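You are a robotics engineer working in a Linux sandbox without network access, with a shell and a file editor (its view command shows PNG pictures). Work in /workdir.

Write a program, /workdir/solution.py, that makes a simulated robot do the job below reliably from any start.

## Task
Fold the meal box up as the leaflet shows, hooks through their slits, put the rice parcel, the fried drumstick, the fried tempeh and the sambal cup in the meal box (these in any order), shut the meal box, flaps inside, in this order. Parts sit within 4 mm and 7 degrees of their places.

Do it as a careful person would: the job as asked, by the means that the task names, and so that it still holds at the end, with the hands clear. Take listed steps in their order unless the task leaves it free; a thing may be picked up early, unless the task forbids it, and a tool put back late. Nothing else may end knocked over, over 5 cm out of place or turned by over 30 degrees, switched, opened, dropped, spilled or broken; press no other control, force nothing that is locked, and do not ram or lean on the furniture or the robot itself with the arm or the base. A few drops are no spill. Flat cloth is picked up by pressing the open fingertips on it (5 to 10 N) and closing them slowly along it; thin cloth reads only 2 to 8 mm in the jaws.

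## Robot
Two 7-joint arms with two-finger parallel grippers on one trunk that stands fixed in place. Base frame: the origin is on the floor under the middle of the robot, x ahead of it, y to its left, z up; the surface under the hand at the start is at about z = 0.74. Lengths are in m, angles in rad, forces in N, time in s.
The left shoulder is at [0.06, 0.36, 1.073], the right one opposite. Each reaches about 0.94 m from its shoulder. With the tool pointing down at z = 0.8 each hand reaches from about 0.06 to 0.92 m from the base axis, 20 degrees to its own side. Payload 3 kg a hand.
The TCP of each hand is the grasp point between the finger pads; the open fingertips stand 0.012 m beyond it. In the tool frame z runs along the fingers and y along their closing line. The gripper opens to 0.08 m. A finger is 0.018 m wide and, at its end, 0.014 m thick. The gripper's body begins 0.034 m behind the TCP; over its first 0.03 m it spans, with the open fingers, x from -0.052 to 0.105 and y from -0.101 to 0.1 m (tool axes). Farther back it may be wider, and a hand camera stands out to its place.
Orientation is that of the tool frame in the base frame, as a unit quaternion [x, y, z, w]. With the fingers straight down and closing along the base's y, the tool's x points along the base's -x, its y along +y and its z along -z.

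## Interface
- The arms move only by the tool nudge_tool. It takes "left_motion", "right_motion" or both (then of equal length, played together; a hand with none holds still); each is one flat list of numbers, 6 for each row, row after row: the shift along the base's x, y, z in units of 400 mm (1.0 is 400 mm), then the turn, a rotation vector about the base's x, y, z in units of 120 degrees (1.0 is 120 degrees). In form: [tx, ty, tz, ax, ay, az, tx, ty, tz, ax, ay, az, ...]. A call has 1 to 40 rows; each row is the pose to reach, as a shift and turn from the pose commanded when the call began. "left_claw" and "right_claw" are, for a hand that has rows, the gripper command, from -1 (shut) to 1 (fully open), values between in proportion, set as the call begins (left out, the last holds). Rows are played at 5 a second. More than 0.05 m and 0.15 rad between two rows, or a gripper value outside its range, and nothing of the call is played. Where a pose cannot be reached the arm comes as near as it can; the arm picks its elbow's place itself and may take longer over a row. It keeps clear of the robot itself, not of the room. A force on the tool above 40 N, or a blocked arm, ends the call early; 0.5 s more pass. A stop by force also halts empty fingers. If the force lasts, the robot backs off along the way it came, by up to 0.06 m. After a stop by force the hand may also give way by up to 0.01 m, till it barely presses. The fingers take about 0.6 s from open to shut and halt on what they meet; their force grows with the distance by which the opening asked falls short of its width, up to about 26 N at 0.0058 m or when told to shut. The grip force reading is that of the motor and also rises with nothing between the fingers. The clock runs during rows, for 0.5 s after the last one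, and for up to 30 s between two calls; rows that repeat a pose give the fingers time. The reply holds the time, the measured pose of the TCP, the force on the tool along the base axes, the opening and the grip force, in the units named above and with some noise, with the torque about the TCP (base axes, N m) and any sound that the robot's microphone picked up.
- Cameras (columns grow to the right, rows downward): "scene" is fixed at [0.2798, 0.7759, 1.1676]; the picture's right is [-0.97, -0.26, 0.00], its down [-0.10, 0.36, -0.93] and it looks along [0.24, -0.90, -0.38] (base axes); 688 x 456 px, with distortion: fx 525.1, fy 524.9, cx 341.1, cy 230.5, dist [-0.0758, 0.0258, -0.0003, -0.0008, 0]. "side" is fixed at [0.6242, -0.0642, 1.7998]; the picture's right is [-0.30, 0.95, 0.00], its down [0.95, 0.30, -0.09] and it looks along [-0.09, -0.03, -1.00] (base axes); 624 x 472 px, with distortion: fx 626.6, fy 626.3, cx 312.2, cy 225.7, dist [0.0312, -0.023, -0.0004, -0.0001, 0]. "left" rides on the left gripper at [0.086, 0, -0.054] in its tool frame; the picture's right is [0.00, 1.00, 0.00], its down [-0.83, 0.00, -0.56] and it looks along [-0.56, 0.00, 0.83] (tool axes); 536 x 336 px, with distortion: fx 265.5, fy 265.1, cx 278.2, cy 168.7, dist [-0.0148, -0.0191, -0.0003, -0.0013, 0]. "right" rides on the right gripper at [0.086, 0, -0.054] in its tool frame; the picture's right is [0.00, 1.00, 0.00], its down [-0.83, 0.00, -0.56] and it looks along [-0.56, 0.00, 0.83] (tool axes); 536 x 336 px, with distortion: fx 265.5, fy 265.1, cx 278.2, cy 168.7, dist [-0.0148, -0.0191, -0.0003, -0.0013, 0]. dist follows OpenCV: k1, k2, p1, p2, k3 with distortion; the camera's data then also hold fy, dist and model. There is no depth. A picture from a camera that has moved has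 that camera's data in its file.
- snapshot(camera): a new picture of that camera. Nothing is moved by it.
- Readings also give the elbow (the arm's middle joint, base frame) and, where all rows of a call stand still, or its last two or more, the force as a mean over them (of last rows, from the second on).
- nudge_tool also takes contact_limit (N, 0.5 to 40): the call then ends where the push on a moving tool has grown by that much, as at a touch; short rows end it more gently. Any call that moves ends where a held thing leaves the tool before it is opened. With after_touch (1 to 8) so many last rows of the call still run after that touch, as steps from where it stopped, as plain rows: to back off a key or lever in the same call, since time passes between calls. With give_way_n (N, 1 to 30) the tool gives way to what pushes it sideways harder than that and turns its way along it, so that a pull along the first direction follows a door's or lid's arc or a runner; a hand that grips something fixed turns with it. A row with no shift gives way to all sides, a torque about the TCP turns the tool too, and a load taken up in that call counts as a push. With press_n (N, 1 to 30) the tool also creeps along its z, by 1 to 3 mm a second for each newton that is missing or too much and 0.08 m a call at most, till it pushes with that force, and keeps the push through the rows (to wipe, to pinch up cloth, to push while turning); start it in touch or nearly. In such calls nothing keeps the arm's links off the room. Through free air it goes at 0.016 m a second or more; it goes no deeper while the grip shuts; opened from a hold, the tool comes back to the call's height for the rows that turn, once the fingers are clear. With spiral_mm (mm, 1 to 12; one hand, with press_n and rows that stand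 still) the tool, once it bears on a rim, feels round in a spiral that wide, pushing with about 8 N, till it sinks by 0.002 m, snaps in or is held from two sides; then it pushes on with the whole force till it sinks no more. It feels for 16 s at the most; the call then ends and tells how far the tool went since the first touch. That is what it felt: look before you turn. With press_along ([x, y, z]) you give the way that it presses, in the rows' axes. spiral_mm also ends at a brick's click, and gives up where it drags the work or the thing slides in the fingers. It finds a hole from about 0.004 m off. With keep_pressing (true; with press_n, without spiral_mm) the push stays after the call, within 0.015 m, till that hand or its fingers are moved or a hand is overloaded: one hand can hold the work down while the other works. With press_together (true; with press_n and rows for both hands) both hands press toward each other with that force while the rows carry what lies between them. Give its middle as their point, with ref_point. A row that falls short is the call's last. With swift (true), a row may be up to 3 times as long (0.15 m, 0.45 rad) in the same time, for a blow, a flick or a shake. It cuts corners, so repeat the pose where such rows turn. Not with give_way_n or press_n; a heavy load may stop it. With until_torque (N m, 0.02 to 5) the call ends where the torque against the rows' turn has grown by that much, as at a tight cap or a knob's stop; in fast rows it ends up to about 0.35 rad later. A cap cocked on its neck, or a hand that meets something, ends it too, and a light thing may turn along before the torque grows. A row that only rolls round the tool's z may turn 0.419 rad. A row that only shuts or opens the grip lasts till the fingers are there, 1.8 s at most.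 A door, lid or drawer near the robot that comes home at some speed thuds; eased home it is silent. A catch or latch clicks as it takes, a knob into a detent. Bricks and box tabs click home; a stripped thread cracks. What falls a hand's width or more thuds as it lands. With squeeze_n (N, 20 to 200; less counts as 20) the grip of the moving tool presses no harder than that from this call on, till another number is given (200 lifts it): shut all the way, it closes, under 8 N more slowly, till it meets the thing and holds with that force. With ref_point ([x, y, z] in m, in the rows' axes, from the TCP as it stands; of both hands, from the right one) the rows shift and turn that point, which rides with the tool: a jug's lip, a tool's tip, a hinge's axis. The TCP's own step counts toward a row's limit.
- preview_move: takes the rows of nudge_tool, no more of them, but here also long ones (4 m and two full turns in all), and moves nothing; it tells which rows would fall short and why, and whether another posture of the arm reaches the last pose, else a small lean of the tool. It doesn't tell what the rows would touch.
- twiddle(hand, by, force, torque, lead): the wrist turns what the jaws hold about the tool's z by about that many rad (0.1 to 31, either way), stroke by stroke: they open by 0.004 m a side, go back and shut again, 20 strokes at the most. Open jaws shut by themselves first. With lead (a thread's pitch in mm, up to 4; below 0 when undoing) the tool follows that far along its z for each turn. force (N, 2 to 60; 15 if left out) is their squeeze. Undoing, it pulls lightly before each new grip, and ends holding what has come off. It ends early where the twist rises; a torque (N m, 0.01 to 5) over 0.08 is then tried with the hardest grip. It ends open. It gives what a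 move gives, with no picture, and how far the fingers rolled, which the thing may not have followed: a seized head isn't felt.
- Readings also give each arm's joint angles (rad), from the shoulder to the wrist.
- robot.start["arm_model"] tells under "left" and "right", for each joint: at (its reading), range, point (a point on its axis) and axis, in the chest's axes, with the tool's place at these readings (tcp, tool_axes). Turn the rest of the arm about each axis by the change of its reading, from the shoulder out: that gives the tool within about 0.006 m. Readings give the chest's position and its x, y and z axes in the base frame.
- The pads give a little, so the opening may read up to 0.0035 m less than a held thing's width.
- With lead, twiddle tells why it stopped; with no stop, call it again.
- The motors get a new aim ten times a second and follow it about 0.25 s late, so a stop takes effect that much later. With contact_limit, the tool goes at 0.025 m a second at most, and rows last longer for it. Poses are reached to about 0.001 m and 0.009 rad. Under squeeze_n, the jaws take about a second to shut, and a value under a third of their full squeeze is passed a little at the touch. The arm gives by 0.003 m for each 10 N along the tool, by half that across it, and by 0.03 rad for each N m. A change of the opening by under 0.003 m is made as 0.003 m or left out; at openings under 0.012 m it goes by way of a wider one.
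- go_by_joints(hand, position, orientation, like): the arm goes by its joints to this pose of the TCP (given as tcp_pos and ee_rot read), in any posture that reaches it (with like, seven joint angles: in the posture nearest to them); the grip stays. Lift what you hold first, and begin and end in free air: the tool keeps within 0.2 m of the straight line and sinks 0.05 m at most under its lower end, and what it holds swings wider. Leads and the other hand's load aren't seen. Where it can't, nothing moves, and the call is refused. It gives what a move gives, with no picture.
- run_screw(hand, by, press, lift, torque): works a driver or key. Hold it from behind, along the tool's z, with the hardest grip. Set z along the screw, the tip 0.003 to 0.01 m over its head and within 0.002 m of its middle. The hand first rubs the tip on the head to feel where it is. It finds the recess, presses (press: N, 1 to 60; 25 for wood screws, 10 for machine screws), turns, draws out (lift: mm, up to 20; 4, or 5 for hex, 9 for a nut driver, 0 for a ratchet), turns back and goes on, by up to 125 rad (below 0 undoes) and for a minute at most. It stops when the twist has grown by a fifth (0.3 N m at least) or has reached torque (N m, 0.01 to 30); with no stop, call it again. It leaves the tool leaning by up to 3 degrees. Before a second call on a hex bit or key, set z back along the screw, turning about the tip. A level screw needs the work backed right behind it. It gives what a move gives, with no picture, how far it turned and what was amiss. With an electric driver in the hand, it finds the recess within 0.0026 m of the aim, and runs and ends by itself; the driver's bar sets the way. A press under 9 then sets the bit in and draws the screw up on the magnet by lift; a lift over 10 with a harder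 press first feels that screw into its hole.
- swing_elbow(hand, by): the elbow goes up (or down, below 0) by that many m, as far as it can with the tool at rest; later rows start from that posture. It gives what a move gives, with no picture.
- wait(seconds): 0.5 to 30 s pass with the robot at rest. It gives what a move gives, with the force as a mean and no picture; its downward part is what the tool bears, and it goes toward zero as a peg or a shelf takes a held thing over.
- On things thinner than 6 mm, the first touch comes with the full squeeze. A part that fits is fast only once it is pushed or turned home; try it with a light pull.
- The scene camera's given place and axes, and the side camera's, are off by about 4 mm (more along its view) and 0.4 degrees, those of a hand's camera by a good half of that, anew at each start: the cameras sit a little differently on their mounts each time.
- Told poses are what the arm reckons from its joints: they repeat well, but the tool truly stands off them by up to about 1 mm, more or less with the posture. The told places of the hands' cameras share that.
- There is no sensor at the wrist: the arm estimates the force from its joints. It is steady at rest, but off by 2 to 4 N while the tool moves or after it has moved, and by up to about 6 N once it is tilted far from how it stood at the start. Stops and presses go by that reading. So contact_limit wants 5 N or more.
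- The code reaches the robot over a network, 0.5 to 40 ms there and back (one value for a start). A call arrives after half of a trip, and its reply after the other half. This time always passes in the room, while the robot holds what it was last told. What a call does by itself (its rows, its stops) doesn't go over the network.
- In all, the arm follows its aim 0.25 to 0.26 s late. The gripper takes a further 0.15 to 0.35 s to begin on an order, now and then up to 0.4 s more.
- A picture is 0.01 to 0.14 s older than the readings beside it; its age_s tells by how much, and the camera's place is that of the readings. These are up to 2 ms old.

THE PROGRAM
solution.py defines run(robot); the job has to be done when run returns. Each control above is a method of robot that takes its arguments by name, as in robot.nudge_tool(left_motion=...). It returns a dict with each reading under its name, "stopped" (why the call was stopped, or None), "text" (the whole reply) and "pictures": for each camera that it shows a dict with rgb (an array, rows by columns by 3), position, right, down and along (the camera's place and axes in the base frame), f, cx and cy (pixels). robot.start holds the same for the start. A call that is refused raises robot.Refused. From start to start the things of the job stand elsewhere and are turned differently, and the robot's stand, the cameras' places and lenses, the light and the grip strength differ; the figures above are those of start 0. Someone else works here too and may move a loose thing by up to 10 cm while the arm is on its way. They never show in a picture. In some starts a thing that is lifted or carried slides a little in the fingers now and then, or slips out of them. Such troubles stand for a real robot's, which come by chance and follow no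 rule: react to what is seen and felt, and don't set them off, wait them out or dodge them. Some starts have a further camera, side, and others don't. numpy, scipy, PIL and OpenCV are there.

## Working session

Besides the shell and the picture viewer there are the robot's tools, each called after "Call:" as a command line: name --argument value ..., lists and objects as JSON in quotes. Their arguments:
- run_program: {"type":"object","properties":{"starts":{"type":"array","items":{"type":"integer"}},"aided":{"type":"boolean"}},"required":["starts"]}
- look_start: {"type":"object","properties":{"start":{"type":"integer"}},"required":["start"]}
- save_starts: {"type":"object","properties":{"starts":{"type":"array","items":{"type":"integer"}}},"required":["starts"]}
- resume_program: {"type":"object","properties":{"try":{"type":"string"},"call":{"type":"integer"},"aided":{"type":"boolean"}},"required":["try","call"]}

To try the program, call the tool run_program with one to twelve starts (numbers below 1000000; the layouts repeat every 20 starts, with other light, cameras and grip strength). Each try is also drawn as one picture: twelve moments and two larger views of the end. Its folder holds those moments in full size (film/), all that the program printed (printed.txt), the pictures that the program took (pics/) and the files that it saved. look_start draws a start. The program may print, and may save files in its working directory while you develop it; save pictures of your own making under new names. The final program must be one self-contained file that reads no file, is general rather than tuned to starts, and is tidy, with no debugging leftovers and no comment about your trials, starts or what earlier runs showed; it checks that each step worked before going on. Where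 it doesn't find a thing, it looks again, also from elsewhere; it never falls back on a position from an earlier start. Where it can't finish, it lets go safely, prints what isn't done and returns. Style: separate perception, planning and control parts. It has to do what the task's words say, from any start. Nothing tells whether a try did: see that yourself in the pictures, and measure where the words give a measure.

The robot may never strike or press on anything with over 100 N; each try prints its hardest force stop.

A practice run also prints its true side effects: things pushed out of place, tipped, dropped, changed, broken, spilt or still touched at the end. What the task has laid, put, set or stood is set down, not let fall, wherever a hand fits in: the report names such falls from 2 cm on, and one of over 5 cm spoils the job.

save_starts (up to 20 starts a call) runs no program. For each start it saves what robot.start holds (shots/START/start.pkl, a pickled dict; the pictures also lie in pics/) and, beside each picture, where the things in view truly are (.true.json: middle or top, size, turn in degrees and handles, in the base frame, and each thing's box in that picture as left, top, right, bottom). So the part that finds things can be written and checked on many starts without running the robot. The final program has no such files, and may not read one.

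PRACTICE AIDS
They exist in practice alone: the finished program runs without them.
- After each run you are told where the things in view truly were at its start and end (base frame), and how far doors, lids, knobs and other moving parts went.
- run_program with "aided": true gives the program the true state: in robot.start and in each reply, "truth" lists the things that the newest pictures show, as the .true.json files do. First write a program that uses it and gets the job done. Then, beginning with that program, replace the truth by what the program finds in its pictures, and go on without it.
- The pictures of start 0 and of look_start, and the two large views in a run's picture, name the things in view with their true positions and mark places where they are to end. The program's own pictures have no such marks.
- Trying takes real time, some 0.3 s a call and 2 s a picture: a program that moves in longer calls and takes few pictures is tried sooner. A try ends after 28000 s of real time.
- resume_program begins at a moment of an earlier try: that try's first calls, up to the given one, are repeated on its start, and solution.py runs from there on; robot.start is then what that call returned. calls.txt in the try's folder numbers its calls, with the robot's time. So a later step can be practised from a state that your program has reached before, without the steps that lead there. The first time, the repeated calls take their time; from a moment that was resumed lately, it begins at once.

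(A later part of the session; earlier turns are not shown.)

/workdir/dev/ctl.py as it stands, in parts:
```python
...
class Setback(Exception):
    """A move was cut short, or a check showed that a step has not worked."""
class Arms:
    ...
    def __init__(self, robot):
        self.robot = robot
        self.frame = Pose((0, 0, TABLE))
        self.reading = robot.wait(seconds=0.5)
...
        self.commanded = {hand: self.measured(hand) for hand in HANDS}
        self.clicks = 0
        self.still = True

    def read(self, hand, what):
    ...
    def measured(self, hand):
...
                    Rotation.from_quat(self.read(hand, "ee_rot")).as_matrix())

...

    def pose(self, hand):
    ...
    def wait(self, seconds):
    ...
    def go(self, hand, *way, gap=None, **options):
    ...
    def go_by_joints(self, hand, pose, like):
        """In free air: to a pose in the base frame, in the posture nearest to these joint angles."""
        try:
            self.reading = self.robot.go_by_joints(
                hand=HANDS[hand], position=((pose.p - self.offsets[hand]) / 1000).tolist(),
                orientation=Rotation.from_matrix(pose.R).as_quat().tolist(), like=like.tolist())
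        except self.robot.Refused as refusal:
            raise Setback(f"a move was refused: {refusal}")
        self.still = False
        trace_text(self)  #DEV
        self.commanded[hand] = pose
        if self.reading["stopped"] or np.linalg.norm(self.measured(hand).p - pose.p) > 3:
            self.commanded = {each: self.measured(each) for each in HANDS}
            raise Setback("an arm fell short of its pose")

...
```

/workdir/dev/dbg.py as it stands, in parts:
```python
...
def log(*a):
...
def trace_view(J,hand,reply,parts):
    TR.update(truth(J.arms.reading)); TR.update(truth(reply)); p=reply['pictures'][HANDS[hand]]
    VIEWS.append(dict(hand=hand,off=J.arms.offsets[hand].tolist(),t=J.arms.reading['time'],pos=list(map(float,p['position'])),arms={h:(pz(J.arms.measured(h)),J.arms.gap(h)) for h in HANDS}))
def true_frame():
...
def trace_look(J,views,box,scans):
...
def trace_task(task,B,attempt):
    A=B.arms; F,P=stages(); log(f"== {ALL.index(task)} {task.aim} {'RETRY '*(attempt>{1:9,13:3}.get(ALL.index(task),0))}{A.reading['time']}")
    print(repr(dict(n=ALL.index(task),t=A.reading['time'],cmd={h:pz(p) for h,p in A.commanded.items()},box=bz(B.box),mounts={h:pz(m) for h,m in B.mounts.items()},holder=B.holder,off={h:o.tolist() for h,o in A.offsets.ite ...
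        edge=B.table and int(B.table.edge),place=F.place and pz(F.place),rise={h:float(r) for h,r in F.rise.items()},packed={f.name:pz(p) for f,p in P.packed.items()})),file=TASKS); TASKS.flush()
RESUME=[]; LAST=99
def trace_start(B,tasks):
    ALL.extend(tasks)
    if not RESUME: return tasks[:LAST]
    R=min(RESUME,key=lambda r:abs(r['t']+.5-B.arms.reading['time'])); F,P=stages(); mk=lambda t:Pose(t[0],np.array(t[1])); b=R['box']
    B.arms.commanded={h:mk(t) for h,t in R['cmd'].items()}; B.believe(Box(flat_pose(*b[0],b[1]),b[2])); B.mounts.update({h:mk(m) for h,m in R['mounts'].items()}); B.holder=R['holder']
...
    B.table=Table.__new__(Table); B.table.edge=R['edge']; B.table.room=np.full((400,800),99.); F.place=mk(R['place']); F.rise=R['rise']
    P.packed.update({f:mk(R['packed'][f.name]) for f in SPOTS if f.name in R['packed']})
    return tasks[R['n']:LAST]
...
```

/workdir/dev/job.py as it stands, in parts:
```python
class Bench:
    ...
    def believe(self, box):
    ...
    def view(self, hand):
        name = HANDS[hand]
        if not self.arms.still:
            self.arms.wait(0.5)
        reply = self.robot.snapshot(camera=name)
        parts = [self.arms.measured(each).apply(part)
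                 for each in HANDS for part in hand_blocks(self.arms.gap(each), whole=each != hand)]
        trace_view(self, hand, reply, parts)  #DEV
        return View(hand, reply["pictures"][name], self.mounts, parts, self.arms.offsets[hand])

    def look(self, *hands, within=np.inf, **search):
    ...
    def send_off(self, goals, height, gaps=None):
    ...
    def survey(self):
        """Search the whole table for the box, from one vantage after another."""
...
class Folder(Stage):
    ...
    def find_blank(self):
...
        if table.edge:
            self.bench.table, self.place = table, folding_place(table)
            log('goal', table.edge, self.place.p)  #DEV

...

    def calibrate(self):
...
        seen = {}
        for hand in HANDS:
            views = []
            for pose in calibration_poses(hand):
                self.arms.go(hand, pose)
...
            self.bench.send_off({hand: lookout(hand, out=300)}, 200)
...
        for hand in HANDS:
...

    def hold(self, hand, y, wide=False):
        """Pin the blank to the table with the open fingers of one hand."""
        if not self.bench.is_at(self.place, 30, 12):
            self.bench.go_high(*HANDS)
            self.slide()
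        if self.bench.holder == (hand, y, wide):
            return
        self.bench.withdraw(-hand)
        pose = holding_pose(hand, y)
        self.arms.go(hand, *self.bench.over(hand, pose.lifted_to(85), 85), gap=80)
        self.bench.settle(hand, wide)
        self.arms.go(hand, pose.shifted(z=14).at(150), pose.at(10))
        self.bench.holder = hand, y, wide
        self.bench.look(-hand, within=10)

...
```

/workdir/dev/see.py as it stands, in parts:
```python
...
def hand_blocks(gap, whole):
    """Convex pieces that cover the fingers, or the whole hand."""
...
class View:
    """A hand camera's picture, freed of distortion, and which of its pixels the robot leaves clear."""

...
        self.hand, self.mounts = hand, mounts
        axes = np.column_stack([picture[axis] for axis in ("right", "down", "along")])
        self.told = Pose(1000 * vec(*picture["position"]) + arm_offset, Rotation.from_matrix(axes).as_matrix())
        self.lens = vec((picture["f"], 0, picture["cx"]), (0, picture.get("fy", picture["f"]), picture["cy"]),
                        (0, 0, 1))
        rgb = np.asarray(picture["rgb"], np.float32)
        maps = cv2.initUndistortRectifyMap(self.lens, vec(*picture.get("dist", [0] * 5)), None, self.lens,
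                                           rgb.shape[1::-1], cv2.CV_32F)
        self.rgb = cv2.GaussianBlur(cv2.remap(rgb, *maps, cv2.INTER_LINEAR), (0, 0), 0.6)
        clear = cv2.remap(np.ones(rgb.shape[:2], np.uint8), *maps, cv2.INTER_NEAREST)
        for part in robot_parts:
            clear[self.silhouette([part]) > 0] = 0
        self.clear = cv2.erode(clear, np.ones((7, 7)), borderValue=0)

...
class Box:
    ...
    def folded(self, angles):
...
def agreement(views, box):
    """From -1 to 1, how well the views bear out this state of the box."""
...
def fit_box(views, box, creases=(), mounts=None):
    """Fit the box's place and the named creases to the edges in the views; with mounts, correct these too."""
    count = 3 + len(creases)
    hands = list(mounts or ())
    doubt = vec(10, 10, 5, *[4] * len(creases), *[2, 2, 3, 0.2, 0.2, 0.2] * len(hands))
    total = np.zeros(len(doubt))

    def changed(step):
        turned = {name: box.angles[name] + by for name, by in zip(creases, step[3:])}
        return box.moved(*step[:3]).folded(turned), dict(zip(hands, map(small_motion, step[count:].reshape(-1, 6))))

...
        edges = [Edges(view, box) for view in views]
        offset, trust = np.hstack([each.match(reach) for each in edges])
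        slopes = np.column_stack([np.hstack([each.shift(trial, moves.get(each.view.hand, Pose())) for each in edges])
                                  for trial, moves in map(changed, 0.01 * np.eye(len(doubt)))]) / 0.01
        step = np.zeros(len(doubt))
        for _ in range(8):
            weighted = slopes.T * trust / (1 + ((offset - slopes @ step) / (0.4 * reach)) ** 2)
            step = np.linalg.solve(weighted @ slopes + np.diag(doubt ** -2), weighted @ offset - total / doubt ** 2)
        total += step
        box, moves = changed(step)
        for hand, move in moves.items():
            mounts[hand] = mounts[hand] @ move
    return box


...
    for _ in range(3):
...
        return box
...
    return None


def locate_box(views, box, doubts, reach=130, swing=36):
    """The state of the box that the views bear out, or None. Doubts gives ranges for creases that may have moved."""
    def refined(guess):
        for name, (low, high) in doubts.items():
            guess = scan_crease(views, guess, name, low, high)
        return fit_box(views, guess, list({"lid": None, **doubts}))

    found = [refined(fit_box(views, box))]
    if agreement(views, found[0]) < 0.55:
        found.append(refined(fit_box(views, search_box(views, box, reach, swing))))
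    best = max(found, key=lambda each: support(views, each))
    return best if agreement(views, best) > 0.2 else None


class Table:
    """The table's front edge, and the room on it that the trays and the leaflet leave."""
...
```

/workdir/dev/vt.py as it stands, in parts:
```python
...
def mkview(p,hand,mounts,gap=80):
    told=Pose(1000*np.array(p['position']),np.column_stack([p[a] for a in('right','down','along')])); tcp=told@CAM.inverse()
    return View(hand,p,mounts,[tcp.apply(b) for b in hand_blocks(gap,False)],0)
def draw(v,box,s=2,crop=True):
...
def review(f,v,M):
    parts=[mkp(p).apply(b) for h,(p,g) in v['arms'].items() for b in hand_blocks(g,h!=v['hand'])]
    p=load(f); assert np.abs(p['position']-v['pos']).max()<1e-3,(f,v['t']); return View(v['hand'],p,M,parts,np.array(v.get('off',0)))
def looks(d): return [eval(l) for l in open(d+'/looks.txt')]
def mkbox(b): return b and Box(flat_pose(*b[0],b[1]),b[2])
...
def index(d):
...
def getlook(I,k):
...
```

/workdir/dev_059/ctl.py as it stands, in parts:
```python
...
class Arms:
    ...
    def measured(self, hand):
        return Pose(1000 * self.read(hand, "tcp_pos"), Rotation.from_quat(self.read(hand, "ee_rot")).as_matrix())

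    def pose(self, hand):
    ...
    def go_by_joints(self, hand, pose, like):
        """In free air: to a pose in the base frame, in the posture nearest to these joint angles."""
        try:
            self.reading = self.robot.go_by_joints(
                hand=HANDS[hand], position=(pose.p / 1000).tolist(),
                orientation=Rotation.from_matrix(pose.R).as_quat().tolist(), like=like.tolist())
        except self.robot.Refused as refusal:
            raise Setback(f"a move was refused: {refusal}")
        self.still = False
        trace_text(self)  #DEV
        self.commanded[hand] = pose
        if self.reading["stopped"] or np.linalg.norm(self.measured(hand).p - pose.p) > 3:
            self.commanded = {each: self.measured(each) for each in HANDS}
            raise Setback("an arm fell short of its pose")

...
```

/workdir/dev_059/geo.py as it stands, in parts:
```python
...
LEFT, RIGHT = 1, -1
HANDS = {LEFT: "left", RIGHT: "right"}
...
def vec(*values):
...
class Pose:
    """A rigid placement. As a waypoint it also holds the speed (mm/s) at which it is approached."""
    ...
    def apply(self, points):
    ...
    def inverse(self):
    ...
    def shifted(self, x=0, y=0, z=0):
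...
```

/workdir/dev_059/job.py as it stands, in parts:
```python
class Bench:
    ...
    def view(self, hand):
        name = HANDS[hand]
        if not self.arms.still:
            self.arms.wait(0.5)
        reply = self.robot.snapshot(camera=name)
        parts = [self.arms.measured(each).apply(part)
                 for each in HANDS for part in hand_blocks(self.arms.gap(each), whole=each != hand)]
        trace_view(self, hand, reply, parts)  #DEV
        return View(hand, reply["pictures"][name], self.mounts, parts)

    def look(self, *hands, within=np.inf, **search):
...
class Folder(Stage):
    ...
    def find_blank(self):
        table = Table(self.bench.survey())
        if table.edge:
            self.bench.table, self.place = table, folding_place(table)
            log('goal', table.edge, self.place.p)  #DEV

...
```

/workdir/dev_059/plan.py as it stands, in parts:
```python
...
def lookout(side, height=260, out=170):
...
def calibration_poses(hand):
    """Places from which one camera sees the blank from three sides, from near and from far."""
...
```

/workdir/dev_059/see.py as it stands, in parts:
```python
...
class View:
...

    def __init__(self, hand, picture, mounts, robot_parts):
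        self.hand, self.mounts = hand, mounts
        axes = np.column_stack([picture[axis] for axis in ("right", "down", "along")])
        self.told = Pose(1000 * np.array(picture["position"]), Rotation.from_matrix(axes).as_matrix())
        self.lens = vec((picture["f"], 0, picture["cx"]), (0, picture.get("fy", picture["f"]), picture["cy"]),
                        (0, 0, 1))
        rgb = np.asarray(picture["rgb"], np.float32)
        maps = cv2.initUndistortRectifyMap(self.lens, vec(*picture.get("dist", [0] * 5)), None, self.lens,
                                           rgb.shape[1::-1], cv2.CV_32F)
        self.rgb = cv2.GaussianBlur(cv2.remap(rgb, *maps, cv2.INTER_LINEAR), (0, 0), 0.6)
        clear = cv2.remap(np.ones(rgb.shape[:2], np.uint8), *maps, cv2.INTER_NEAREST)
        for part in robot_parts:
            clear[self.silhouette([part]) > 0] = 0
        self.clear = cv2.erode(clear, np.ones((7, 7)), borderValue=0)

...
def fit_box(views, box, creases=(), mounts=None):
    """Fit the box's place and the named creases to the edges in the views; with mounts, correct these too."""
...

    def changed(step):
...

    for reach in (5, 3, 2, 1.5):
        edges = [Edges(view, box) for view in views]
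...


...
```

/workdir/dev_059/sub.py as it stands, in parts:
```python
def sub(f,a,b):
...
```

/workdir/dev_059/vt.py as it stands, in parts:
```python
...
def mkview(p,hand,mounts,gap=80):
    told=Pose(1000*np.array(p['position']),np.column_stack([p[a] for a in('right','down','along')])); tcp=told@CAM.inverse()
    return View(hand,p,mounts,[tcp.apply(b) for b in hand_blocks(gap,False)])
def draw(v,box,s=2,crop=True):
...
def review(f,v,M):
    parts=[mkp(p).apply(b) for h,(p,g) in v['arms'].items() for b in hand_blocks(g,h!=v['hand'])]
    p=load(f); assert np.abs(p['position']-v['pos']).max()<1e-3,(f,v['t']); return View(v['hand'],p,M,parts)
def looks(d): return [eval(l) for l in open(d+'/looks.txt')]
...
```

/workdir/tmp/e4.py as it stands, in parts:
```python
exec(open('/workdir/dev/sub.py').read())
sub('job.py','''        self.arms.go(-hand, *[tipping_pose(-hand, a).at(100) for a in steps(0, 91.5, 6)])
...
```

```bash
cd /workdir && cp -r dev dev_059 && cat > tmp/e1.py <<'E'
exec(open('/workdir/dev/sub.py').read())
sub('see.py','def __init__(self, hand, picture, mounts, robot_parts):','def __init__(self, hand, picture, mounts, robot_parts, arm_offset):')
sub('see.py','Pose(1000 * np.array(picture["position"]), Rotation','Pose(1000 * vec(*picture["position"]) + arm_offset, Rotation')
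sub('see.py','    for reach in (5, 3, 2, 1.5):','    for reach in [8] * bool(mounts) + [5, 3, 2, 1.5]:')
sub('see.py','''def locate_box(''','''def calibrate_camera(views, box, mounts):
    """Correct a camera's mount by its views of the flat blank; returns the blank as it sees it, if they agree."""
    before, box = dict(mounts), box.folded({"lid": 0})
    for _ in range(3):
        box = fit_box(views, box, mounts=mounts)
    if min(agreement([view], box) for view in views) > 0.2:
        return box
    mounts.update(before)
    return None


def locate_box(''')
sub('ctl.py','''        self.reading = robot.wait(seconds=0.5)
''','''        self.reading = robot.wait(seconds=0.5)
        self.offsets = {hand: np.zeros(3) for hand in HANDS}
''')
sub('ctl.py','''        return Pose(1000 * self.read(hand, "tcp_pos"), Rotation.from_quat(self.read(hand, "ee_rot")).as_matrix())
''','''        return Pose(1000 * self.read(hand, "tcp_pos") + self.offsets[hand],
                    Rotation.from_quat(self.read(hand, "ee_rot")).as_matrix())

    def correct(self, hand, by):
        """Take it from now on that a hand stands so far from where its arm reckons."""
        self.offsets[hand] += by
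        self.commanded[hand] = self.commanded[hand].shifted(*by)
''')
sub('ctl.py','position=(pose.p / 1000).tolist()','position=((pose.p - self.offsets[hand]) / 1000).tolist()')
sub('job.py','self.mounts, parts)\n','self.mounts, parts, self.arms.offsets[hand])\n')
sub('job.py','''        table = Table(self.bench.survey())
''','''        views = self.bench.survey()
        self.bench.believe(fit_box(views, self.bench.box.folded({"lid": 0}), mounts=self.bench.mounts))
        table = Table(views)
''')
s=open('/workdir/dev/job.py').read(); a=s.index('    def calibrate(self):'); b=s.index('    def hold(self')
s=s[:a]+'''    def calibrate(self):
        """From how the blank appears, find how each camera sits on its hand and how the arms' reckonings differ."""
        seen = {}
        for hand in HANDS:
            views = []
            for pose in calibration_poses(hand):
                self.arms.go(hand, pose)
                views.append(self.bench.view(hand))
            self.bench.send_off({hand: lookout(hand, out=300)}, 200)
            seen[hand] = calibrate_camera(views, self.bench.box, self.bench.mounts)
            trace_look(self.bench, views, seen[hand], None)  #DEV
        if not all(seen.values()) or np.linalg.norm(seen[LEFT].frame.p - seen[RIGHT].frame.p) > 6:
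            raise Setback("the views of the blank do not agree")
        for hand in HANDS:
            self.arms.correct(hand, (seen[-hand].frame.p - seen[hand].frame.p) / 2)
        self.calibrated = True

'''+s[b:]
open('/workdir/dev/job.py','w').write(s)
sub('vt.py','hand_blocks(gap,False)])','hand_blocks(gap,False)],0)')
sub('vt.py',"return View(v['hand'],p,M,parts)","return View(v['hand'],p,M,parts,np.array(v.get('off',0)))")
sub('dbg.py',"VIEWS.append(dict(hand=hand,","VIEWS.append(dict(hand=hand,off=J.arms.offsets[hand].tolist(),")
sub('dbg.py',"holder=B.holder,\n","holder=B.holder,off={h:o.tolist() for h,o in A.offsets.items()},\n")
sub('dbg.py',"    B.table=Table.__new__","    B.arms.offsets.update({h:vec(*o) for h,o in R.get('off',{}).items()})\n    B.table=Table.__new__")
E
python3 tmp/e1.py && cat > tmp/c7.py <<'E'
import os; os.environ['OMP_NUM_THREADS']='1'; os.environ['OPENBLAS_NUM_THREADS']='1'
exec(open('/workdir/dev/vt.py').read())
import multiprocessing as mp
cv2.setNumThreads(1)
def one(d):
    I=index(d); T={}; task=None
    for l in open(d+'/log.txt'):
        if l.startswith('== '): task=int(l.split()[1])
        elif l.startswith('LOOK'): T.setdefault(task,[]).append(int(l.split()[0][4:]))
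    V,B,Tr,S=getlook(I,T[0][-1]); M=V[0].mounts; B=fit_box(V,mkbox(I[T[0][-1]][0]['box']).folded({'lid':0}),mounts=M); out=f"{d[-3:]} z {M[1].p[2]:.1f} {M[-1].p[2]:.1f} e{Table(V).edge}"
    for k in T[1]:
        V,P,Tr,S=getlook(I,k); old=mkbox(I[k][0]['box']); a0=agreement(V,old) if old else 0; V[0].mounts.update(M); B=locate_box(V,P,{})
        if len(V)==1: out+=f" {a0:.2f}>{agreement(V,B) if B else 0:.2f}"
    for h in HANDS:
        W=[getlook(I,k)[0][0] for k in T[2] if len(I[k][0]['views'])==1 and I[k][0]['views'][0]['hand']==h]; W=W[-4:] if '155' not in d else W[:3+(h>0)]
        for w in W: w.mounts=M
        b=calibrate_camera(W,B,M); out+=f" | {M[h].p[2]:.1f} "+(f"{Tr.frame.inverse().apply(b.frame.p)[:2]} {min(agreement([w],b) for w in W):.2f}" if b else 'FAIL')
    return out
print(*mp.Pool(2).map(one,sorted(glob.glob('/workdir/runs/05[79]_*'))),sep='\n')
E
time python3 tmp/c7.py
```

```text
120 z -0.1 -3.8 e344 0.52>0.65 | -0.7 [-0.6  0.2] 0.69 | -4.2 [ 1.  -1.1] 0.61
121 z 1.0 1.4 e344 0.68>0.71 | 0.4 [-0.7 -0.6] 0.63 | 2.5 [ 1.1 -0.6] 0.55
123 z -0.9 -2.8 e340 0.90>0.90 | -1.1 [-0.2  0.6] 0.69 | -0.7 [-1.2 -0.5] 0.53
124 z 0.5 -4.1 e342 0.82>0.82 0.89>0.89 | 1.6 [-1.1  1.5] 0.70 | -2.5 [-0.1  0. ] 0.51
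127 z -3.5 1.2 e346 0.76>0.84 0.60>0.87 | -3.9 [0.5 0. ] 0.67 | 0.6 [1.2 0.1] 0.50
128 z -1.6 -4.0 e446 0.84>0.85 | -1.4 [-0.2 -0.6] 0.74 | -7.6 [0.2 0.2] 0.48
129 z -1.8 -2.6 e340 0.76>0.76 | -2.6 [-0.8  0.4] 0.69 | -0.7 [ 0.4 -0.1] 0.61
130 z 1.8 -4.7 e442 0.42>0.77 0.42>0.80 | 0.7 [-0.6  0.9] 0.75 | -4.6 [-0.   0.2] 0.68
131 z -2.6 -4.0 e346 0.81>0.85 0.82>0.85 0.87>0.88 | -5.1 [0.1 0.5] 0.69 | -3.4 [-0.2 -1.5] 0.67
133 z -1.7 -4.1 e388 0.75>0.84 0.73>0.86 0.81>0.84 | -2.4 [ 0.3 -0. ] 0.66 | -2.4 [0.2 1.4] 0.60
135 z -1.1 1.8 e438 0.73>0.75 0.68>0.75 | -4.5 [0.6 0.8] 0.71 | 3.0 [ 0.4 -0.6] 0.51
139 z -6.5 -1.7 e392 0.27>0.84 0.77>0.74 | -6.7 [-0.4 -0.2] 0.68 | 1.3 [ 1.1 -0.7] 0.61
141 z -4.1 1.1 e342 0.67>0.67 | -5.2 [0.  1.5] 0.71 | 2.6 [-1.1  0.1] 0.48
142 z -1.6 -1.6 e442 0.71>0.70 0.77>0.76 | 0.3 [-0.1 -0.4] 0.75 | -0.4 [1.2 1.1] 0.55
143 z -1.0 -4.2 e338 0.90>0.89 0.88>0.87 | -0.3 [ 1.5 -0.9] 0.76 | -2.0 [-0.6  0.2] 0.64
145 z 4.8 -5.0 e440 0.83>0.89 0.58>0.60 | 8.0 [ 0.1 -0.6] 0.69 | -3.3 [0.1 1.1] 0.49
146 z 0.1 -2.1 e344 0.59>0.63 0.64>0.63 | 0.8 [0.2 0.5] 0.65 | -1.3 [-0.8 -1.2] 0.55
148 z -2.9 -3.2 e442 0.85>0.85 0.88>0.91 | -1.6 [1.  1.5] 0.75 | -3.4 [-1.1  0.3] 0.51
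152 z -4.7 0.6 e438 0.53>0.83 0.54>0.82 | -7.5 [-0.7  0.5] 0.66 | 1.1 [-0.9  1. ] 0.62
154 z -3.0 -2.5 e392 0.71>0.73 0.62>0.66 | -3.1 [-0.3 -0.1] 0.71 | -1.4 [-1.  -1.2] 0.58
155 z -0.8 -6.7 e440 0.41>0.66 0.00>0.62 0.00>0.65 0.22>0.63 | -4.6 [-0.5 -0.3] 0.75 | -6.8 [-0.7 -1.1] 0.45
156 z -2.7 0.2 e390 0.80>0.81 | -3.9 [-0.1  1. ] 0.74 | 0.4 [-1.2 -0.5] 0.57
157 z -3.8 -5.6 e444 0.66>0.88 0.37>0.68 | -7.1 [-1.4  1. ] 0.69 | -5.3 [-0.3 -0.1] 0.58
158 z -0.9 -1.7 e394 0.85>0.85 | -0.1 [ 0.3 -0.3] 0.61 | -2.6 [-0.9  0.4] 0.69
real	0m21.500s
user	0m41.110s
sys	0m0.632s
```

```bash
cd /workdir; for d in runs/059_*; do echo -n "${d: -3} "; grep ^END $d/log.txt | cut -c5-; done; for s in 152 157; do echo "## $s"; awk '/^== 13/{p=1} /^== 14/{p=0} p' runs/059_start$s/log.txt | grep -v "^caught\|^prised" | cut -c1-200; done
```

```text
141 825.6 LID=90.7 TF=86.5 RW=90.8 RWG=96.8 BW=89.1 BRT=90.3 BRH=94.3 FRT=89.8 FRH=94 LW=90.9 LWG=97 FW=89.1 BLT=90.3 BLH=94.3 FLT=89.9 FLH=94
142 877.3 LID=90.3 TF=87.7 RW=90.9 RWG=96.8 BW=89.3 BRT=90.3 BRH=94.2 FRT=89.8 FRH=94.2 LW=91.2 LWG=97.6 FW=89.7 BLT=90.4 BLH=94.2 FLT=90 FLH=94.7
143 868.7 LID=90.2 TF=86.8 RW=90.5 RWG=97.1 BW=89.1 BRT=90.3 BRH=94 FRT=89.8 FRH=94.3 LW=89.6 LWG=96.6 FW=89 BLT=89.9 BLH=94.3 FLT=89.7 FLH=94.3
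145 509.4 LID=-0.2 TF=-0 RW=90.7 RWG=1.1 BW=0 BRT=0 BRH=0.4 FRT=-0 FRH=94.4 LW=91.7 LWG=36.7 FW=0.2 BLT=62.5 BLH=94.2 FLT=0.2 FLH=93.7
146 861.8 LID=90 TF=87 RW=90.9 RWG=97.1 BW=89 BRT=90.3 BRH=93.3 FRT=89.8 FRH=94 LW=89.6 LWG=96.6 FW=89 BLT=89.9 BLH=94.3 FLT=89.8 FLH=93.8
148 870.3 LID=89.6 TF=88.2 RW=91.2 RWG=97 BW=89.2 BRT=90.4 BRH=93.7 FRT=89.8 FRH=93.9 LW=91.1 LWG=97 FW=89.7 BLT=90.4 BLH=94.2 FLT=89.9 FLH=93.7
152 849.6 LID=89.9 TF=87.4 RW=89.7 RWG=97 BW=90 BRT=89.7 BRH=94.7 FRT=89.5 FRH=84.1 LW=90.9 LWG=96.9 FW=88.3 BLT=90.3 BLH=84.6 FLT=88.8 FLH=86.8
154 880.3 LID=90.6 TF=86.5 RW=91.2 RWG=98.5 BW=89.1 BRT=90.4 BRH=94 FRT=89.9 FRH=94.2 LW=89.6 LWG=96.7 FW=89.1 BLT=89.7 BLH=94.3 FLT=89.7 FLH=94
155 349.6 LID=-0.4 TF=-0 RW=0 RWG=0 BW=-0.3 BRT=0 BRH=-0 FRT=0 FRH=-0 LW=0 LWG=0.1 FW=0.1 BLT=0.1 BLH=-0 FLT=0.1 FLH=-0
156 900.7 LID=91.1 TF=85.9 RW=90.5 RWG=96.4 BW=89 BRT=90.3 BRH=94.2 FRT=89.8 FRH=94 LW=89.6 LWG=96.7 FW=88.9 BLT=89.8 BLH=94.3 FLT=89.7 FLH=94.2
157 927.8 LID=90.5 TF=86.2 RW=91.1 RWG=97 BW=89.3 BRT=90.4 BRH=90.4 FRT=89.9 FRH=86.3 LW=91.2 LWG=99 FW=88.4 BLT=90.4 BLH=94.4 FLT=89.9 FLH=87.9
158 848.0 LID=90.9 TF=86.3 RW=90.8 RWG=96.7 BW=89.1 BRT=90.3 BRH=94.3 FRT=89.8 FRH=94.2 LW=90.7 LWG=96.7 FW=89 BLT=90.3 BLH=94 FLT=89.9 FLH=94.3
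## 152
== 13 hook in the four corners 335.1
LOOK34 342.0 l [563.8  59.4] 90.1 a0.82 err[ 1.4 -0.8] -0.4 
   !! heard: click
pressed 364.6 l[ 2.9 -1.   0.1] F[ 6. -2. -1.] r[ 1.  -1.2  9.1] F[-3.  3. 21.] | [-0.  1.  1.] 1 t0 FRH=84.4 FRT=90.6 FW=88.1
off 365.9 | [-0.  1.  1.] 1 t0 
LOOK36 372.7 lr [562.5  58.3] 90.1 a0.77 err[0.3 0.5] -0.3 FRT=82/91 FW=86/88
== 13 hook in the four corners 372.7
LOOK37 380.0 r [562.6  57.5] 90.3 a0.74 err[-0.5  0.4] -0.1 FRT=82/91
   !! heard: click
pressed 387.8 r[-2.9 -0.6  0.7] F[-5. -2. -0.] l[-0.  -1.3  9.6] F[ 1.  6. 24.] | [ 1. -0.  1.] 1 t0 BRT=60.8 FLH=87.1 FLT=89.5
off 389.1 | [ 1. -0.  1.] 1 t0 
LOOK39 394.5 lr [563.1  58.5] 90.2 a0.78 err[-0.5 -0.1] -0.5 FRT=83/91 FW=87/88 FLT=84/90
== 13 hook in the four corners 394.5
pinched 1.30 403.4 r[-0.4 -0.4  0. ] F[-1.  1.  2.] | [-0.  0.  2.] -0 t1 
tipped 409.1 r[ 0.5 -0.9  0.6] F[-1. -0.  1.] | [ 1. 59. 59.] 1 t91 BW=90.5
   !! heard: click
pressed 413.2 l[ 2.3 -0.7  0.3] F[ 4. -0. -2.] r[-0.7 -0.5  0.5] F[-4.  0.  2.] | [-1. 59. 59.] 1 t91 BRT=90.8
LOOK41 430.8 lr [562.9  57.9] 89.8 a0.65 err[-0.1  0.1] -0.2 LID=0/0 BW=91/90 BRT=86/91 FRT=84/91 FLT=86/89
== 13 hook in the four corners 430.8
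LOOK43 433.7 lr [563.   57.8] 89.8 a0.65 err[-0.2  0. ] -0.2 BRT=87/91 FRT=84/91 FLT=86/89
   !! heard: click
squeeze 0 441.1 l[ 0.1 -0.5 -0.4] F[-2.  0. -2.] r[ 0.2 -0.4  0.1] F[-1.  0. -0.] | [ 0. -1.  1.] 0 t0 BLT=88.8
squeeze 4 442.0 l[ 3.1 -1.3 -0.3] F[ 7.  1. -2.] r[-3.5 -1.8  0.1] F[-8.  0.  0.] | [-1. -2.  1.] 1 t0 BLT=90.7
off 443.3 | [ 0. -1.  1.] 0 t0 
LOOK45 446.2 lr [563.2  57.5] 89.6 a0.66 err[-0.5  0.8] -0.8 BRT=87/91 FRT=84/91 BLT=87/91 FLT=86/89
## 157
== 13 hook in the four corners 390.7
LOOK41 397.7 l [558.9  -3. ] 89.2 a0.80 err[-0.   0.1] -0.2 
   !! heard: click
pressed 418.4 l[ 4.  -1.9  0.4] F[ 7. -3.  0.] r[ 1.  -0.7  8.9] F[-4.  4. 22.] | [ 1. -0.  1.] -0 t0 FRH=86.4 FRT=90.8 FW=88.5
off 419.7 | [ 1. -0.  1.] -0 t0 
LOOK43 427.2 lr [559.6  -2.6] 89.6 a0.76 err[-0.6 -0.6] 0.2 FRT=87/91 FW=89/88
== 13 hook in the four corners 427.2
LOOK44 435.3 r [559.8  -3. ] 89.5 a0.66 err[ 0.1 -0.8] 0.2 
   !! heard: click
pressed 443.1 r[-3.4 -0.8  0. ] F[-7. -3. -0.] l[-0.1 -1.2  8.9] F[ 3.  5. 23.] | [-0. -0.  1.] 0 t0 BRT=62.8 FLH=88.4 FLT=90.9
off 444.4 | [-0. -0.  1.] 0 t0 
LOOK46 450.8 lr [560.3  -2.6] 89.8 a0.79 err[-0.6 -0.3] 0.2 FRT=86/91 FW=89/88 FLT=86/91
== 13 hook in the four corners 450.8
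pinched 1.10 459.5 l[-0.1 -0.4 -0.2] F[-1.  0. -1.] | [-0.  0.  2.] -1 t1 
tipped 465.3 l[ 0.2 -0.6  1.3] F[-0. -1.  4.] | [-1. 60. 59.] -2 t91 BW=90.5
   !! heard: click
pressed 469.5 r[-2.1 -0.4  0.1] F[-6.  1. -1.] l[ 1.  -0.   1.2] F[2. 0. 5.] | [ 1. 60. 59.] -1 t91 BLT=90.8
LOOK48 486.5 lr [559.6  -2.4] 89.7 a0.67 err[-0.4 -0.6] 0.2 LID=-1/0 BW=91/90 FRT=88/90 BLT=89/91 FLT=88/91
== 13 hook in the four corners 486.5
LOOK50 489.2 lr [559.4  -2.5] 89.7 a0.66 err[-0.5 -0.4] 0.1 FRT=88/90 BLT=89/91 FLT=88/91
   !! heard: click
squeeze 0 496.1 l[-0.1 -0.4 -0.2] F[ 1. -0. -1.] r[-0.6  0.3 -0.3] F[-0.  0. -0.] | [-2. -1.  1.] -1 t0 BRT=88.2
squeeze 4 497.0 l[ 3.6 -0.7  0. ] F[ 7. -0. -0.] r[-2.9 -1.2 -0.1] F[-7.  1. -1.] | [ 0. -2.  1.] -1 t0 BRT=90.7
off 498.4 | [-1. -1.  1.] -1 t0 
LOOK52 501.1 lr [560.8  -3.2] 89.3 a0.65 err[-0.2 -0.9] 0.5 BRT=89/91 FRT=88/90 BLT=90/91 FLT=89/91
```

```bash
cd /workdir && for s in 152 157; do echo "## $s"; grep -n "^== [0-9]* \|[FB][LR]H=[0-9.]*\( \|$\)" runs/059_start$s/log.txt | sed 's/ [lr]\[.*t[0-9]* / /' | awk '/== 13/{exit} /== 5/{p=1} p' | cut -c1-110 | tr '\n' ';'; echo; done; for d in runs/057_*; do echo -n "${d: -3} "; grep ^END $d/log.txt | grep -o "[FB][LR]H=[0-9.]*\|F[LR]T=[0-9.]*" | tr '\n' ' '; echo; done; awk '/^== 22/{p=1} /^== 23/{p=0} p' runs/059_start143/log.txt | cut -c1-200;  awk '/^== 20/{p=1} /^== 22/{p=0} p' runs/059_start157/log.txt | grep -v LOOK| cut -c1-200
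```

```text
## 152
33:== 5 fold the front right hook 161.6;36:hook 179.9 FLH=172;38:== 6 fold the back right hook 184.9;40:hook 194.8 BLH=172;42:== 7 crease the right wing 201.2;44:met 23.1 211.1 BLH=94.5 LWG=-3.1;47:== 8 bend the back right tab 219.6;48:caught up 0.7 aim 0.7 du -1.3 224.8 BLH=125.1 LID=0.3 LWG=35.1;49:prised 227.0 BLH=88.9 BLT=59.4;51:tab 231.5 BLH=84.6 BLT=123.1;53:== 9 fold the front left hook 235.9;55:caught up 1.0 aim 1.0 du -2.2 255.5 BLT=60.9 FLH=94.6;56:hook 259.4 FRH=172;58:== 10 fold the back left hook 266.5;62:== 10 fold the back left hook RETRY 282.9;64:hook 293.0 BRH=172;66:== 11 crease the left wing 299.3;68:met 21.7 309.2 BRH=94.7 RWG=0.4;71:== 12 bend the back left tab 318.4;72:caught up 0.9 aim 0.9 du -2.1 323.0 BRH=122.4 LID=0.5 RWG=33;73:prised 325.1 BRH=94.9 BRT=58.3;
## 157
43:== 5 fold the front right hook 233.9;46:hook 251.8 FLH=172;48:== 6 fold the back right hook 257.0;50:hook 266.8 BLH=172;52:== 7 crease the right wing 273.0;54:met 23.2 282.8 BLH=94.4 LWG=-3.7;57:== 8 bend the back right tab 291.2;58:caught up 0.6 aim 0.6 du -0.5 295.6 BLH=150.4 LID=0.1 LWG=34.5;59:prised 297.7 BLH=94.7 BLT=56.9;63:== 9 fold the front left hook 307.5;65:caught up 0.6 aim 0.6 du -0.6 326.3 BLT=61.6 FLH=94.2;67:hook 332.6 FRH=172;69:== 10 fold the back left hook 338.7;71:hook 348.6 BRH=172;73:== 11 crease the left wing 355.5;75:met 23.3 365.3 BRH=94 RWG=-2.6;78:== 12 bend the back left tab 374.5;79:caught up 0.6 aim 0.6 du -0.5 378.9 BRH=121 LID=-0 RWG=36.3;80:prised 381.0 BRH=95.1 BRT=57.4;81:loose 382.1 BRH=94.1 BRT=25.3;82:tab 385.6 BRH=90.5 BRT=124.5;
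120 BRH=84.2 FRT=89.4 FRH=87.5 BLH=87.5 FLT=89.3 FLH=88 
121 BRH=88.1 FRT=90.5 FRH=87.7 BLH=87.7 FLT=90.6 FLH=88.7 
123 BRH=87.5 FRT=89.5 FRH=87.8 BLH=87.8 FLT=89.6 FLH=87.7 
124 BRH= FRT=0.2 FRH= BLH=0.3 FLT=0.1 FLH=88.2 
127 BRH=88.2 FRT=90 FRH=88.1 BLH=88.3 FLT=90 FLH=88.7 
128 BRH=88.5 FRT=89.8 FRH=88 BLH=88.2 FLT=90 FLH=87.9 
129 BRH=88.2 FRT=90 FRH=87.9 BLH=86.5 FLT=90.1 FLH=87.7 
130 BRH=83.6 FRT=90 FRH=87.7 BLH=87.7 FLT=90 FLH=88.7 
131 BRH=87.8 FRT=90 FRH=88.3 BLH=88.7 FLT=90.2 FLH=88.3 
133 BRH=88 FRT=89.8 FRH=87.5 BLH=88 FLT=90 FLH=88.6 
135 BRH=87.8 FRT=90.1 FRH=87.4 BLH=88.5 FLT=90.2 FLH=91.4 
139 BRH=87.8 FRT=89.5 FRH=87.8 BLH=89 FLT=89.4 FLH=87.7 
== 22 crease the tuck flap 788.4
LOOK101 791.3 lr [439.8  -5. ] -89.5 a0.68 err[-0.  -1.2] -0.1 LID=-0/1 BRT=85/90 FRT=86/90 BLT=86/90 FLT=87/90
pinched 1.10 795.1 l[0.1 0.4 0.4] F[-3. -2.  2.] | [0. 2. 1.] -1 t0 BLT=90 TF=5.8
rolled 798.9 l[-0.2 -0.3 -0.1] F[-6. -1.  2.] | [-1. 18.  1.] 0 t1 FW=89.8 LID=7.8 TF=81
LOOK103 807.4 lr [449.8  -3.7] -89.1 a0.65 err[-0.3 -2.2] -0.2 LID=-0/1 TF=15/35 BRT=84/90 FRT=86/90 BLT=86/90 FLT=88/90
== 22 crease the tuck flap RETRY 807.4
LOOK105 810.2 lr [450.   -3.9] -89.1 a0.68 err[-0.2 -2. ] -0.2 LID=0/1 TF=15/35 BRT=85/90 FRT=87/90 BLT=86/90 FLT=87/90
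pinched 1.10 814.0 l[0.2 0.1 0.7] F[-2. -3.  3.] | [-1.  2.  1.] 0 t0 LID=0.3 TF=14.1
rolled 817.6 l[0.1 0.2 0. ] F[-5. -3.  3.] | [-2. 13.  1.] 0 t0 LID=5 TF=84
LOOK107 826.2 lr [459.3  -1.8] -89.1 a0.64 err[-0.2 -1.7] -0.2 LID=0/1 TF=40/35 BRT=85/90 FRT=86/90 BLT=87/90 FLT=88/90
== 20 fold in the left wing 771.6
pinched 1.10 783.6 r[0.2 0.4 0.1] F[ 0.  0. -0.] | [-0.  1.  1.] -0 t0 LID=-2.1
by wing 787.6 l[ 0.2 -0.2 -0.3] F[-1. -1. -1.] r[-0.2 -0.2 -0.1] F[-0.  0.  0.] | [-0.  1.  1.] -0 t0 LID=-0.5
slot 16.0 790.3 l[-0.5  0.2  0.2] F[-1. -1.  1.] r[ 0.1 -0.2 -0.1] F[ 2.  0. -0.] | [1. 1. 1.] -0 t0 LWG=130.2
hem 1.9 38.1 793.2 l[-2.2 -0.2  0.1] F[-4. -1. -1.] r[ 1.3  0.1 -0. ] F[ 4. -1. -0.] | [3. 2. 1.] 1 t0 LWG=172
open 794.5 l[ 0.1  0.6 -0.1] F[ 1.  0. -0.] r[-0.1 -0.3  0.1] F[ 1.  1. -1.] | [-0.  1.  1.] -0 t0 LWG=96.8
== 21 fold in the right wing 804.1
pinched 1.10 814.0 l[-0.4  0.2 -0.2] F[ 2. -2.  0.] | [-1.  1.  1.] -0 t0 LID=-2 TF=4.5
by wing 818.0 r[ 0.3 -0.5  0.2] F[ 1. -1. -1.] l[-0.  -0.1 -0.3] F[ 1. -0. -0.] | [0. 2. 1.] -0 t0 LID=0.3 TF=3.7
slot 16.0 820.7 r[ 0.5 -0.   0.5] F[ 1. -1. -0.] l[-0.3  0.  -0.3] F[ 0.  0. -0.] | [-1.  3.  1.] -0 t0 RWG=129.4
hem 1.5 38.0 823.6 r[ 2.8  0.5 -0.5] F[ 5. -3.  0.] l[-2.2  0.1 -0.2] F[-5. -1. -0.] | [-3.  2.  1.] -1 t0 FRT=90.1 RWG=172
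open 824.9 r[ 0.  -0.4 -0.1] F[ 0. -1. -0.] l[ 0.1 -0.2 -0.2] F[ 0. -1. -0.] | [0. 3. 1.] -0 t0 RWG=97.1
```

```bash
cd /workdir && for d in runs/05[79]_*; do echo -n "${d: -3} "; grep -B3 -m1 ^pressed $d/log.txt | grep -v click | sed 's/^LOOK[0-9]* [0-9.]* //' | grep "^pressed" | cut -c15-150 | sed 's/ r\[.*|/ |/' | tr '\n' ' '; awk '/^== 13/{p=1} p&&/^LOOK/{print $4,$5,$6,$7,$8,$9,$10,$11,$12; exit}' $d/log.txt | tr '\n' ' '; grep ^END $d/log.txt | grep -o "FW=[0-9.]*" | tr '\n' ' '; echo; done; for d in runs/059_*; do awk '/^== 22/{p=1} /^== 24/{p=0} p' $d/log.txt | grep -o "TF=[-0-9]*/[0-9]*" | tr '\n' ' '; echo -n "| "; done;  python3 tmp/show.py 059_start143 2 2 103 103+
```

```text
120 l[ 3.5 -0.9 -0.5] F[ 8. -1.  2.] | [-0. -1.  1.] -0 t0 FRT=90.7 FW=90.5 [480.4 -3. ] 89.3 a0.83 err[ 1. -0.4] -0.0 FW=89.6 
121 l[ 3.5 -0.4 -0.1] F[10. -6.  1.] | [-0. -0.  1.] 0 t0 FRT=90.7 FW=90.5 [475.2 -10.1] 89.4 a0.79 err[-0.1 -0.2] -0.2   FW=90.4 
123 l[ 4.1 -1.2  0.1] F[ 9. -3. -1.] | [ 0. -1.  1.] 0 t0 FRT=90.7 FW=90.5 [479.2 0.7] 93.7 a0.85 err[-0.3 -0.1] -0.3   FW=89.4 
124 FW=0.2 
127 l[ 3.2 -1.4 -0.7] F[11. -2.  0.] | [-1. -0.  1.] 0 t0 FRT=90.7 FW=89.1 [476.9 2.5] 90.0 a0.84 err[1.5 0.1] -0.0   FW=88.5 
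128 l[ 3.  -1.6 -0.6] F[ 6. -2.  0.] | [-1. -0.  1.] 0 t0 FRT=91 FW=89.1 [561.6 -0.2] 92.8 a0.85 err[0.8 0.4] -0.1   FW=90.5 
129 l[ 4.1 -2.3 -0.2] F[12. -3.  0.] | [ 1. -1.  1.] 1 t0 FRT=90.7 FW=89.9 [475.8 -1.6] 89.4 a0.86 err[-0.6 1.2] -0.1   FW=89.2 
130 l[ 3.7 -1.1  0.2] F[ 7. -2.  1.] | [ 1. -1.  1.] 0 t0 FRT=90.7 FW=90.5 [562.9 -80.1] 89.7 a0.83 err[-0.1 0.1] 0.2   FW=89.8 
131 l[ 3.1 -0.6  0.1] F[10. -2.  2.] | [-0.  0.  1.] -0 t0 FRT=90.7 FW=90.5 [ 478. -131.8] 88.3 a0.83 err[1.2 0. ] 0.1 FW=89.8 
133 l[ 2.6 -1.9 -0.2] F[ 9. -4. -1.] | [-1. -1.  1.] 0 t0 FRT=90.7 FW=90.1 [ 519.1 -119.4] 88.7 a0.81 err[1.6 0.9] -0.2  FW=88.7 
135 l[ 3.3 -0.9 -0.3] F[ 9. -3.  1.] | [ 0. -1.  1.] -0 t0 FRT=90.7 FW=90.5 [ 512.3 -143.5] 91.3 a0.82 err[0.5 0.7] 0.2  FW=89.9 
139 l[ 3.6 -1.9  0. ] F[ 6. -5.  1.] | [ 0. -0.  1.] 0 t0 FRT=90.8 FW=88.5 [522.6 -26.4] 92.5 a0.83 err[ 0.6 -0.7] -0.4  FW=88.5 
141 l[ 4.  -1.5  0.1] F[11. -4. -1.] | [ 0. -1.  1.] 0 t0 FRT=90.7 FW=90.5 [478.1 -4.1] 89.7 a0.81 err[0.9 0.9] 0.1   FW=89.1 
142 l[ 2.3 -1.2  0. ] F[ 7. -2.  1.] | [-1. -1.  1.] 1 t0 FRT=90.7 FW=90.5 [554.9 -0.6] 93.5 a0.85 err[1.4 1. ] 0.1  FW=89.7 
143 l[ 3.2 -1.3 -0.1] F[10. -0.  0.] | [-1. -1.  1.] 0 t0 FRT=90.7 FW=90.5 [469.6 -1.2] 90.5 a0.87 err[0.8 0.4] -0.2   FW=89 
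145 FW=0.2 
146 l[ 2.9 -1.4  0. ] F[ 7. -3. -0.] | [-1. -0.  1.] -0 t0 FRT=90.7 FW=90.4 [ 468.6 -110.3] 91.2 a0.85 err[0.7 0.4] 0.1  FW=89 
148 l[ 3.  -0.8  0.2] F[ 9. -3. -0.] | [-1. -1.  1.] 1 t0 FRT=90.7 FW=90.5 [557.5 -0.5] 92.3 a0.85 err[1.5 1.4] 0.1   FW=89.7 
152 l[ 2.9 -1.   0.1] F[ 6. -2. -1.] | [-0.  1.  1.] 1 t0 FRH=84.4 FRT=90.6 FW=88.1 [563.8 59.4] 90.1 a0.82 err[ 1.4 -0.8] -0.4  FW=88.3 
154 l[ 4.2 -2.  -0.1] F[11. -5. -0.] | [ 1. -0.  1.] -0 t0 FRT=90.8 FW=89.9 [508.8 -29.6] 91.3 a0.85 err[0.4 0.2] 0.1   FW=89.1 
155 FW=0.1 
156 l[ 3.4 -2.1 -0.5] F[ 9. -3.  2.] | [-0. -1.  1.] -0 t0 FRT=90.7 FW=90.5 [521.7 -86.6] 92.1 a0.85 err[0.4 0.3] -0.1   FW=88.9 
157 l[ 4.  -1.9  0.4] F[ 7. -3.  0.] | [ 1. -0.  1.] -0 t0 FRH=86.4 FRT=90.8 FW=88.5 [558.9 -3. ] 89.2 a0.80 err[-0. 0.1] -0.2  FW=88.4 
158 l[ 3.  -1.8 -0.1] F[ 8. -3. -1.] | [-0. -1.  1.] 0 t0 FRT=90.7 FW=90.5 [523.1 1.4] 92.0 a0.84 err[1.4 0.8] -0.3   FW=89 
TF=35/32 TF=32/32 | TF=43/32 TF=32/32 | TF=15/35 TF=15/35 TF=40/35 TF=38/35 | | TF=37/34 TF=35/34 | TF=25/34 TF=35/34 | TF=39/33 TF=33/33 | TF=37/33 TF=35/33 | | TF=38/34 TF=33/34 | TF=37/32 TF=33/32 | TF=37/33 TF=34/33 | 
```

View /workdir/tmp/a.png

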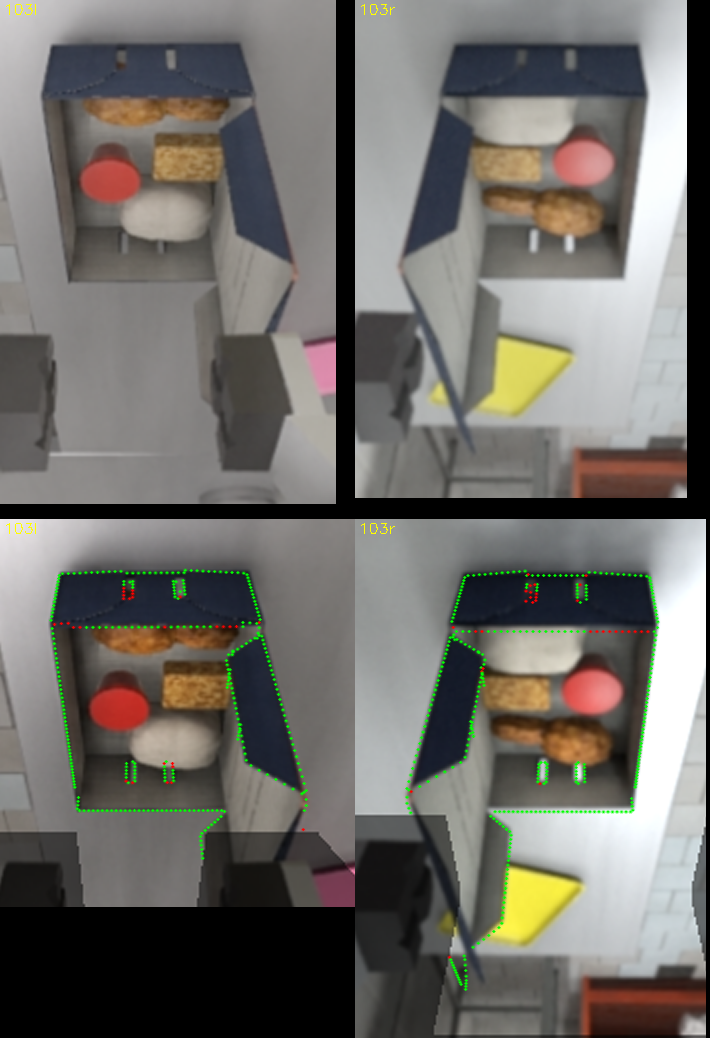

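```bash
cd /workdir && cat > tmp/w9.py <<'E'
import glob
for d in sorted(glob.glob('runs/05[79]_*')):
    L=[eval(l) for l in open(d+'/looks.txt')]
    T=[l['true'][2] for l in L if 'true' in l]
    a=[t for t in T if t['tab',1,1]>40 and t['wall',-1]<10]; b=[t for t in T if t['wing',1]>80 and t['lid']<50]
    f=lambda t:f"{t['side',1]:.1f}/{t['side',-1]:.1f}"
    if a and b: print(d[-3:],f(a[0]),f(b[-1]),f(T[-1]),T[-1]['wing',1],T[-1]['wing',-1],end=' || ')
    elif a: print(d[-3:],f(a[0]),end=' || ')
E
python3 tmp/w9.py; echo; grep -B6 -A3 "slipped off" runs/059_start143/log.txt | cut -c1-170; grep -B4 -A2 "SETBACK" runs/059_start156/log.txt | cut -c1-170
```

```text
120 90.9/91.5 || 121 91.3/91.5 || 123 91.0/91.1 || 127 91.1/91.4 || 128 93.1/91.3 || 129 91.1/90.9 || 130 91.2/90.6 || 131 91.1/91.8 || 133 90.8/91.1 || 135 91.1/91.4 || 139 91.3/91.3 || 141 91.3/91.1 90.8/90.9 90.8/90.9 96.8 97.0 || 142 90.6/91.7 90.9/91.6 90.9/91.2 96.8 97.6 || 143 91.4/90.7 90.5/89.6 90.5/89.6 97.1 96.6 || 146 91.2/91.8 90.9/89.6 90.9/89.6 97.1 96.6 || 148 90.8/91.1 91.3/91.1 91.2/91.1 97.0 97.0 || 152 91.7/90.9 89.7/90.9 89.7/90.9 97.0 96.9 || 154 91.5/91.4 91.6/89.6 91.2/89.6 98.5 96.7 || 156 91.1/91.0 90.5/89.6 90.5/89.6 96.4 96.7 || 157 91.2/91.6 91.4/91.9 91.1/91.2 97.0 99.0 || 158 91.1/91.7 90.8/90.7 90.8/90.7 96.7 96.7 || 
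LOOK32 311.8 l [470.1  -1. ] 90.5 a0.87 err[1.  0.9] -0.2 BRT=61/61
== 13 hook in the four corners 311.8
LOOK33 318.8 l [469.6  -1.2] 90.5 a0.87 err[0.8 0.4] -0.2 
caught up 0.8 aim 0.8 du -1.2 327.6 l[ 0.6 -2.8  1.1] F[ 1. -7.  0.] | [ 0. -0.  1.] 1 t0 FRH=94.4
caught up 0.8 aim -0.0 du -1.1 329.9 l[ 0.6 -2.9  0.6] F[-1. -8. -1.] | [ 0. -0.  1.] 1 t0 
prised 332.8 l[ 0.1 -1.1  1.3] F[ 2. -4.  3.] | [ 0. -0.  1.] 1 t0 FW=43.9
SETBACK the wall slipped off the fingers
LOOK35 350.6 lr [471.5  -1.3] 91.1 a0.78 err[-0.3 -1.5] -0.0 FRT=2/0 FW=16/18
LOOK37 358.3 lr [469.3  -1.3] 90.6 a0.82 err[-0.3  0.7] -0.5 FRT=-1/0 FW=15/18
== 13 hook in the four corners 358.3
top 224.0 r[-0.5 -0.3  0.5] F[-3. -0.  3.] | [1. 1. 1.] -0 t0 LWG=72.2 RWG=1.2
LOOK22 231.9 r [521.1 -87.3] 92.2 a0.81 err[-1.3 -1. ] 0.4 LWG=34/33
== 8 bend the back right tab 231.9
   !! stopped in row 5 (right hand): the force on the tool passed its limit at 40 N (the readings are from after the stop); the commanded pose is now the me
SETBACK a move was stopped in row 5 (right hand): the force on the tool passed its limit at 40 N (the readings are from after the stop); the commanded pose is now the mea
LOOK24 254.1 lr [521.3 -86.7] 92.0 a0.84 err[ 0.3 -1.3] 0.2 BLT=5/0
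LOOK26 264.2 lr [521.  -87.2] 92.1 a0.84 err[-0.2 -0.9] 0.3 BLT=0/0
```

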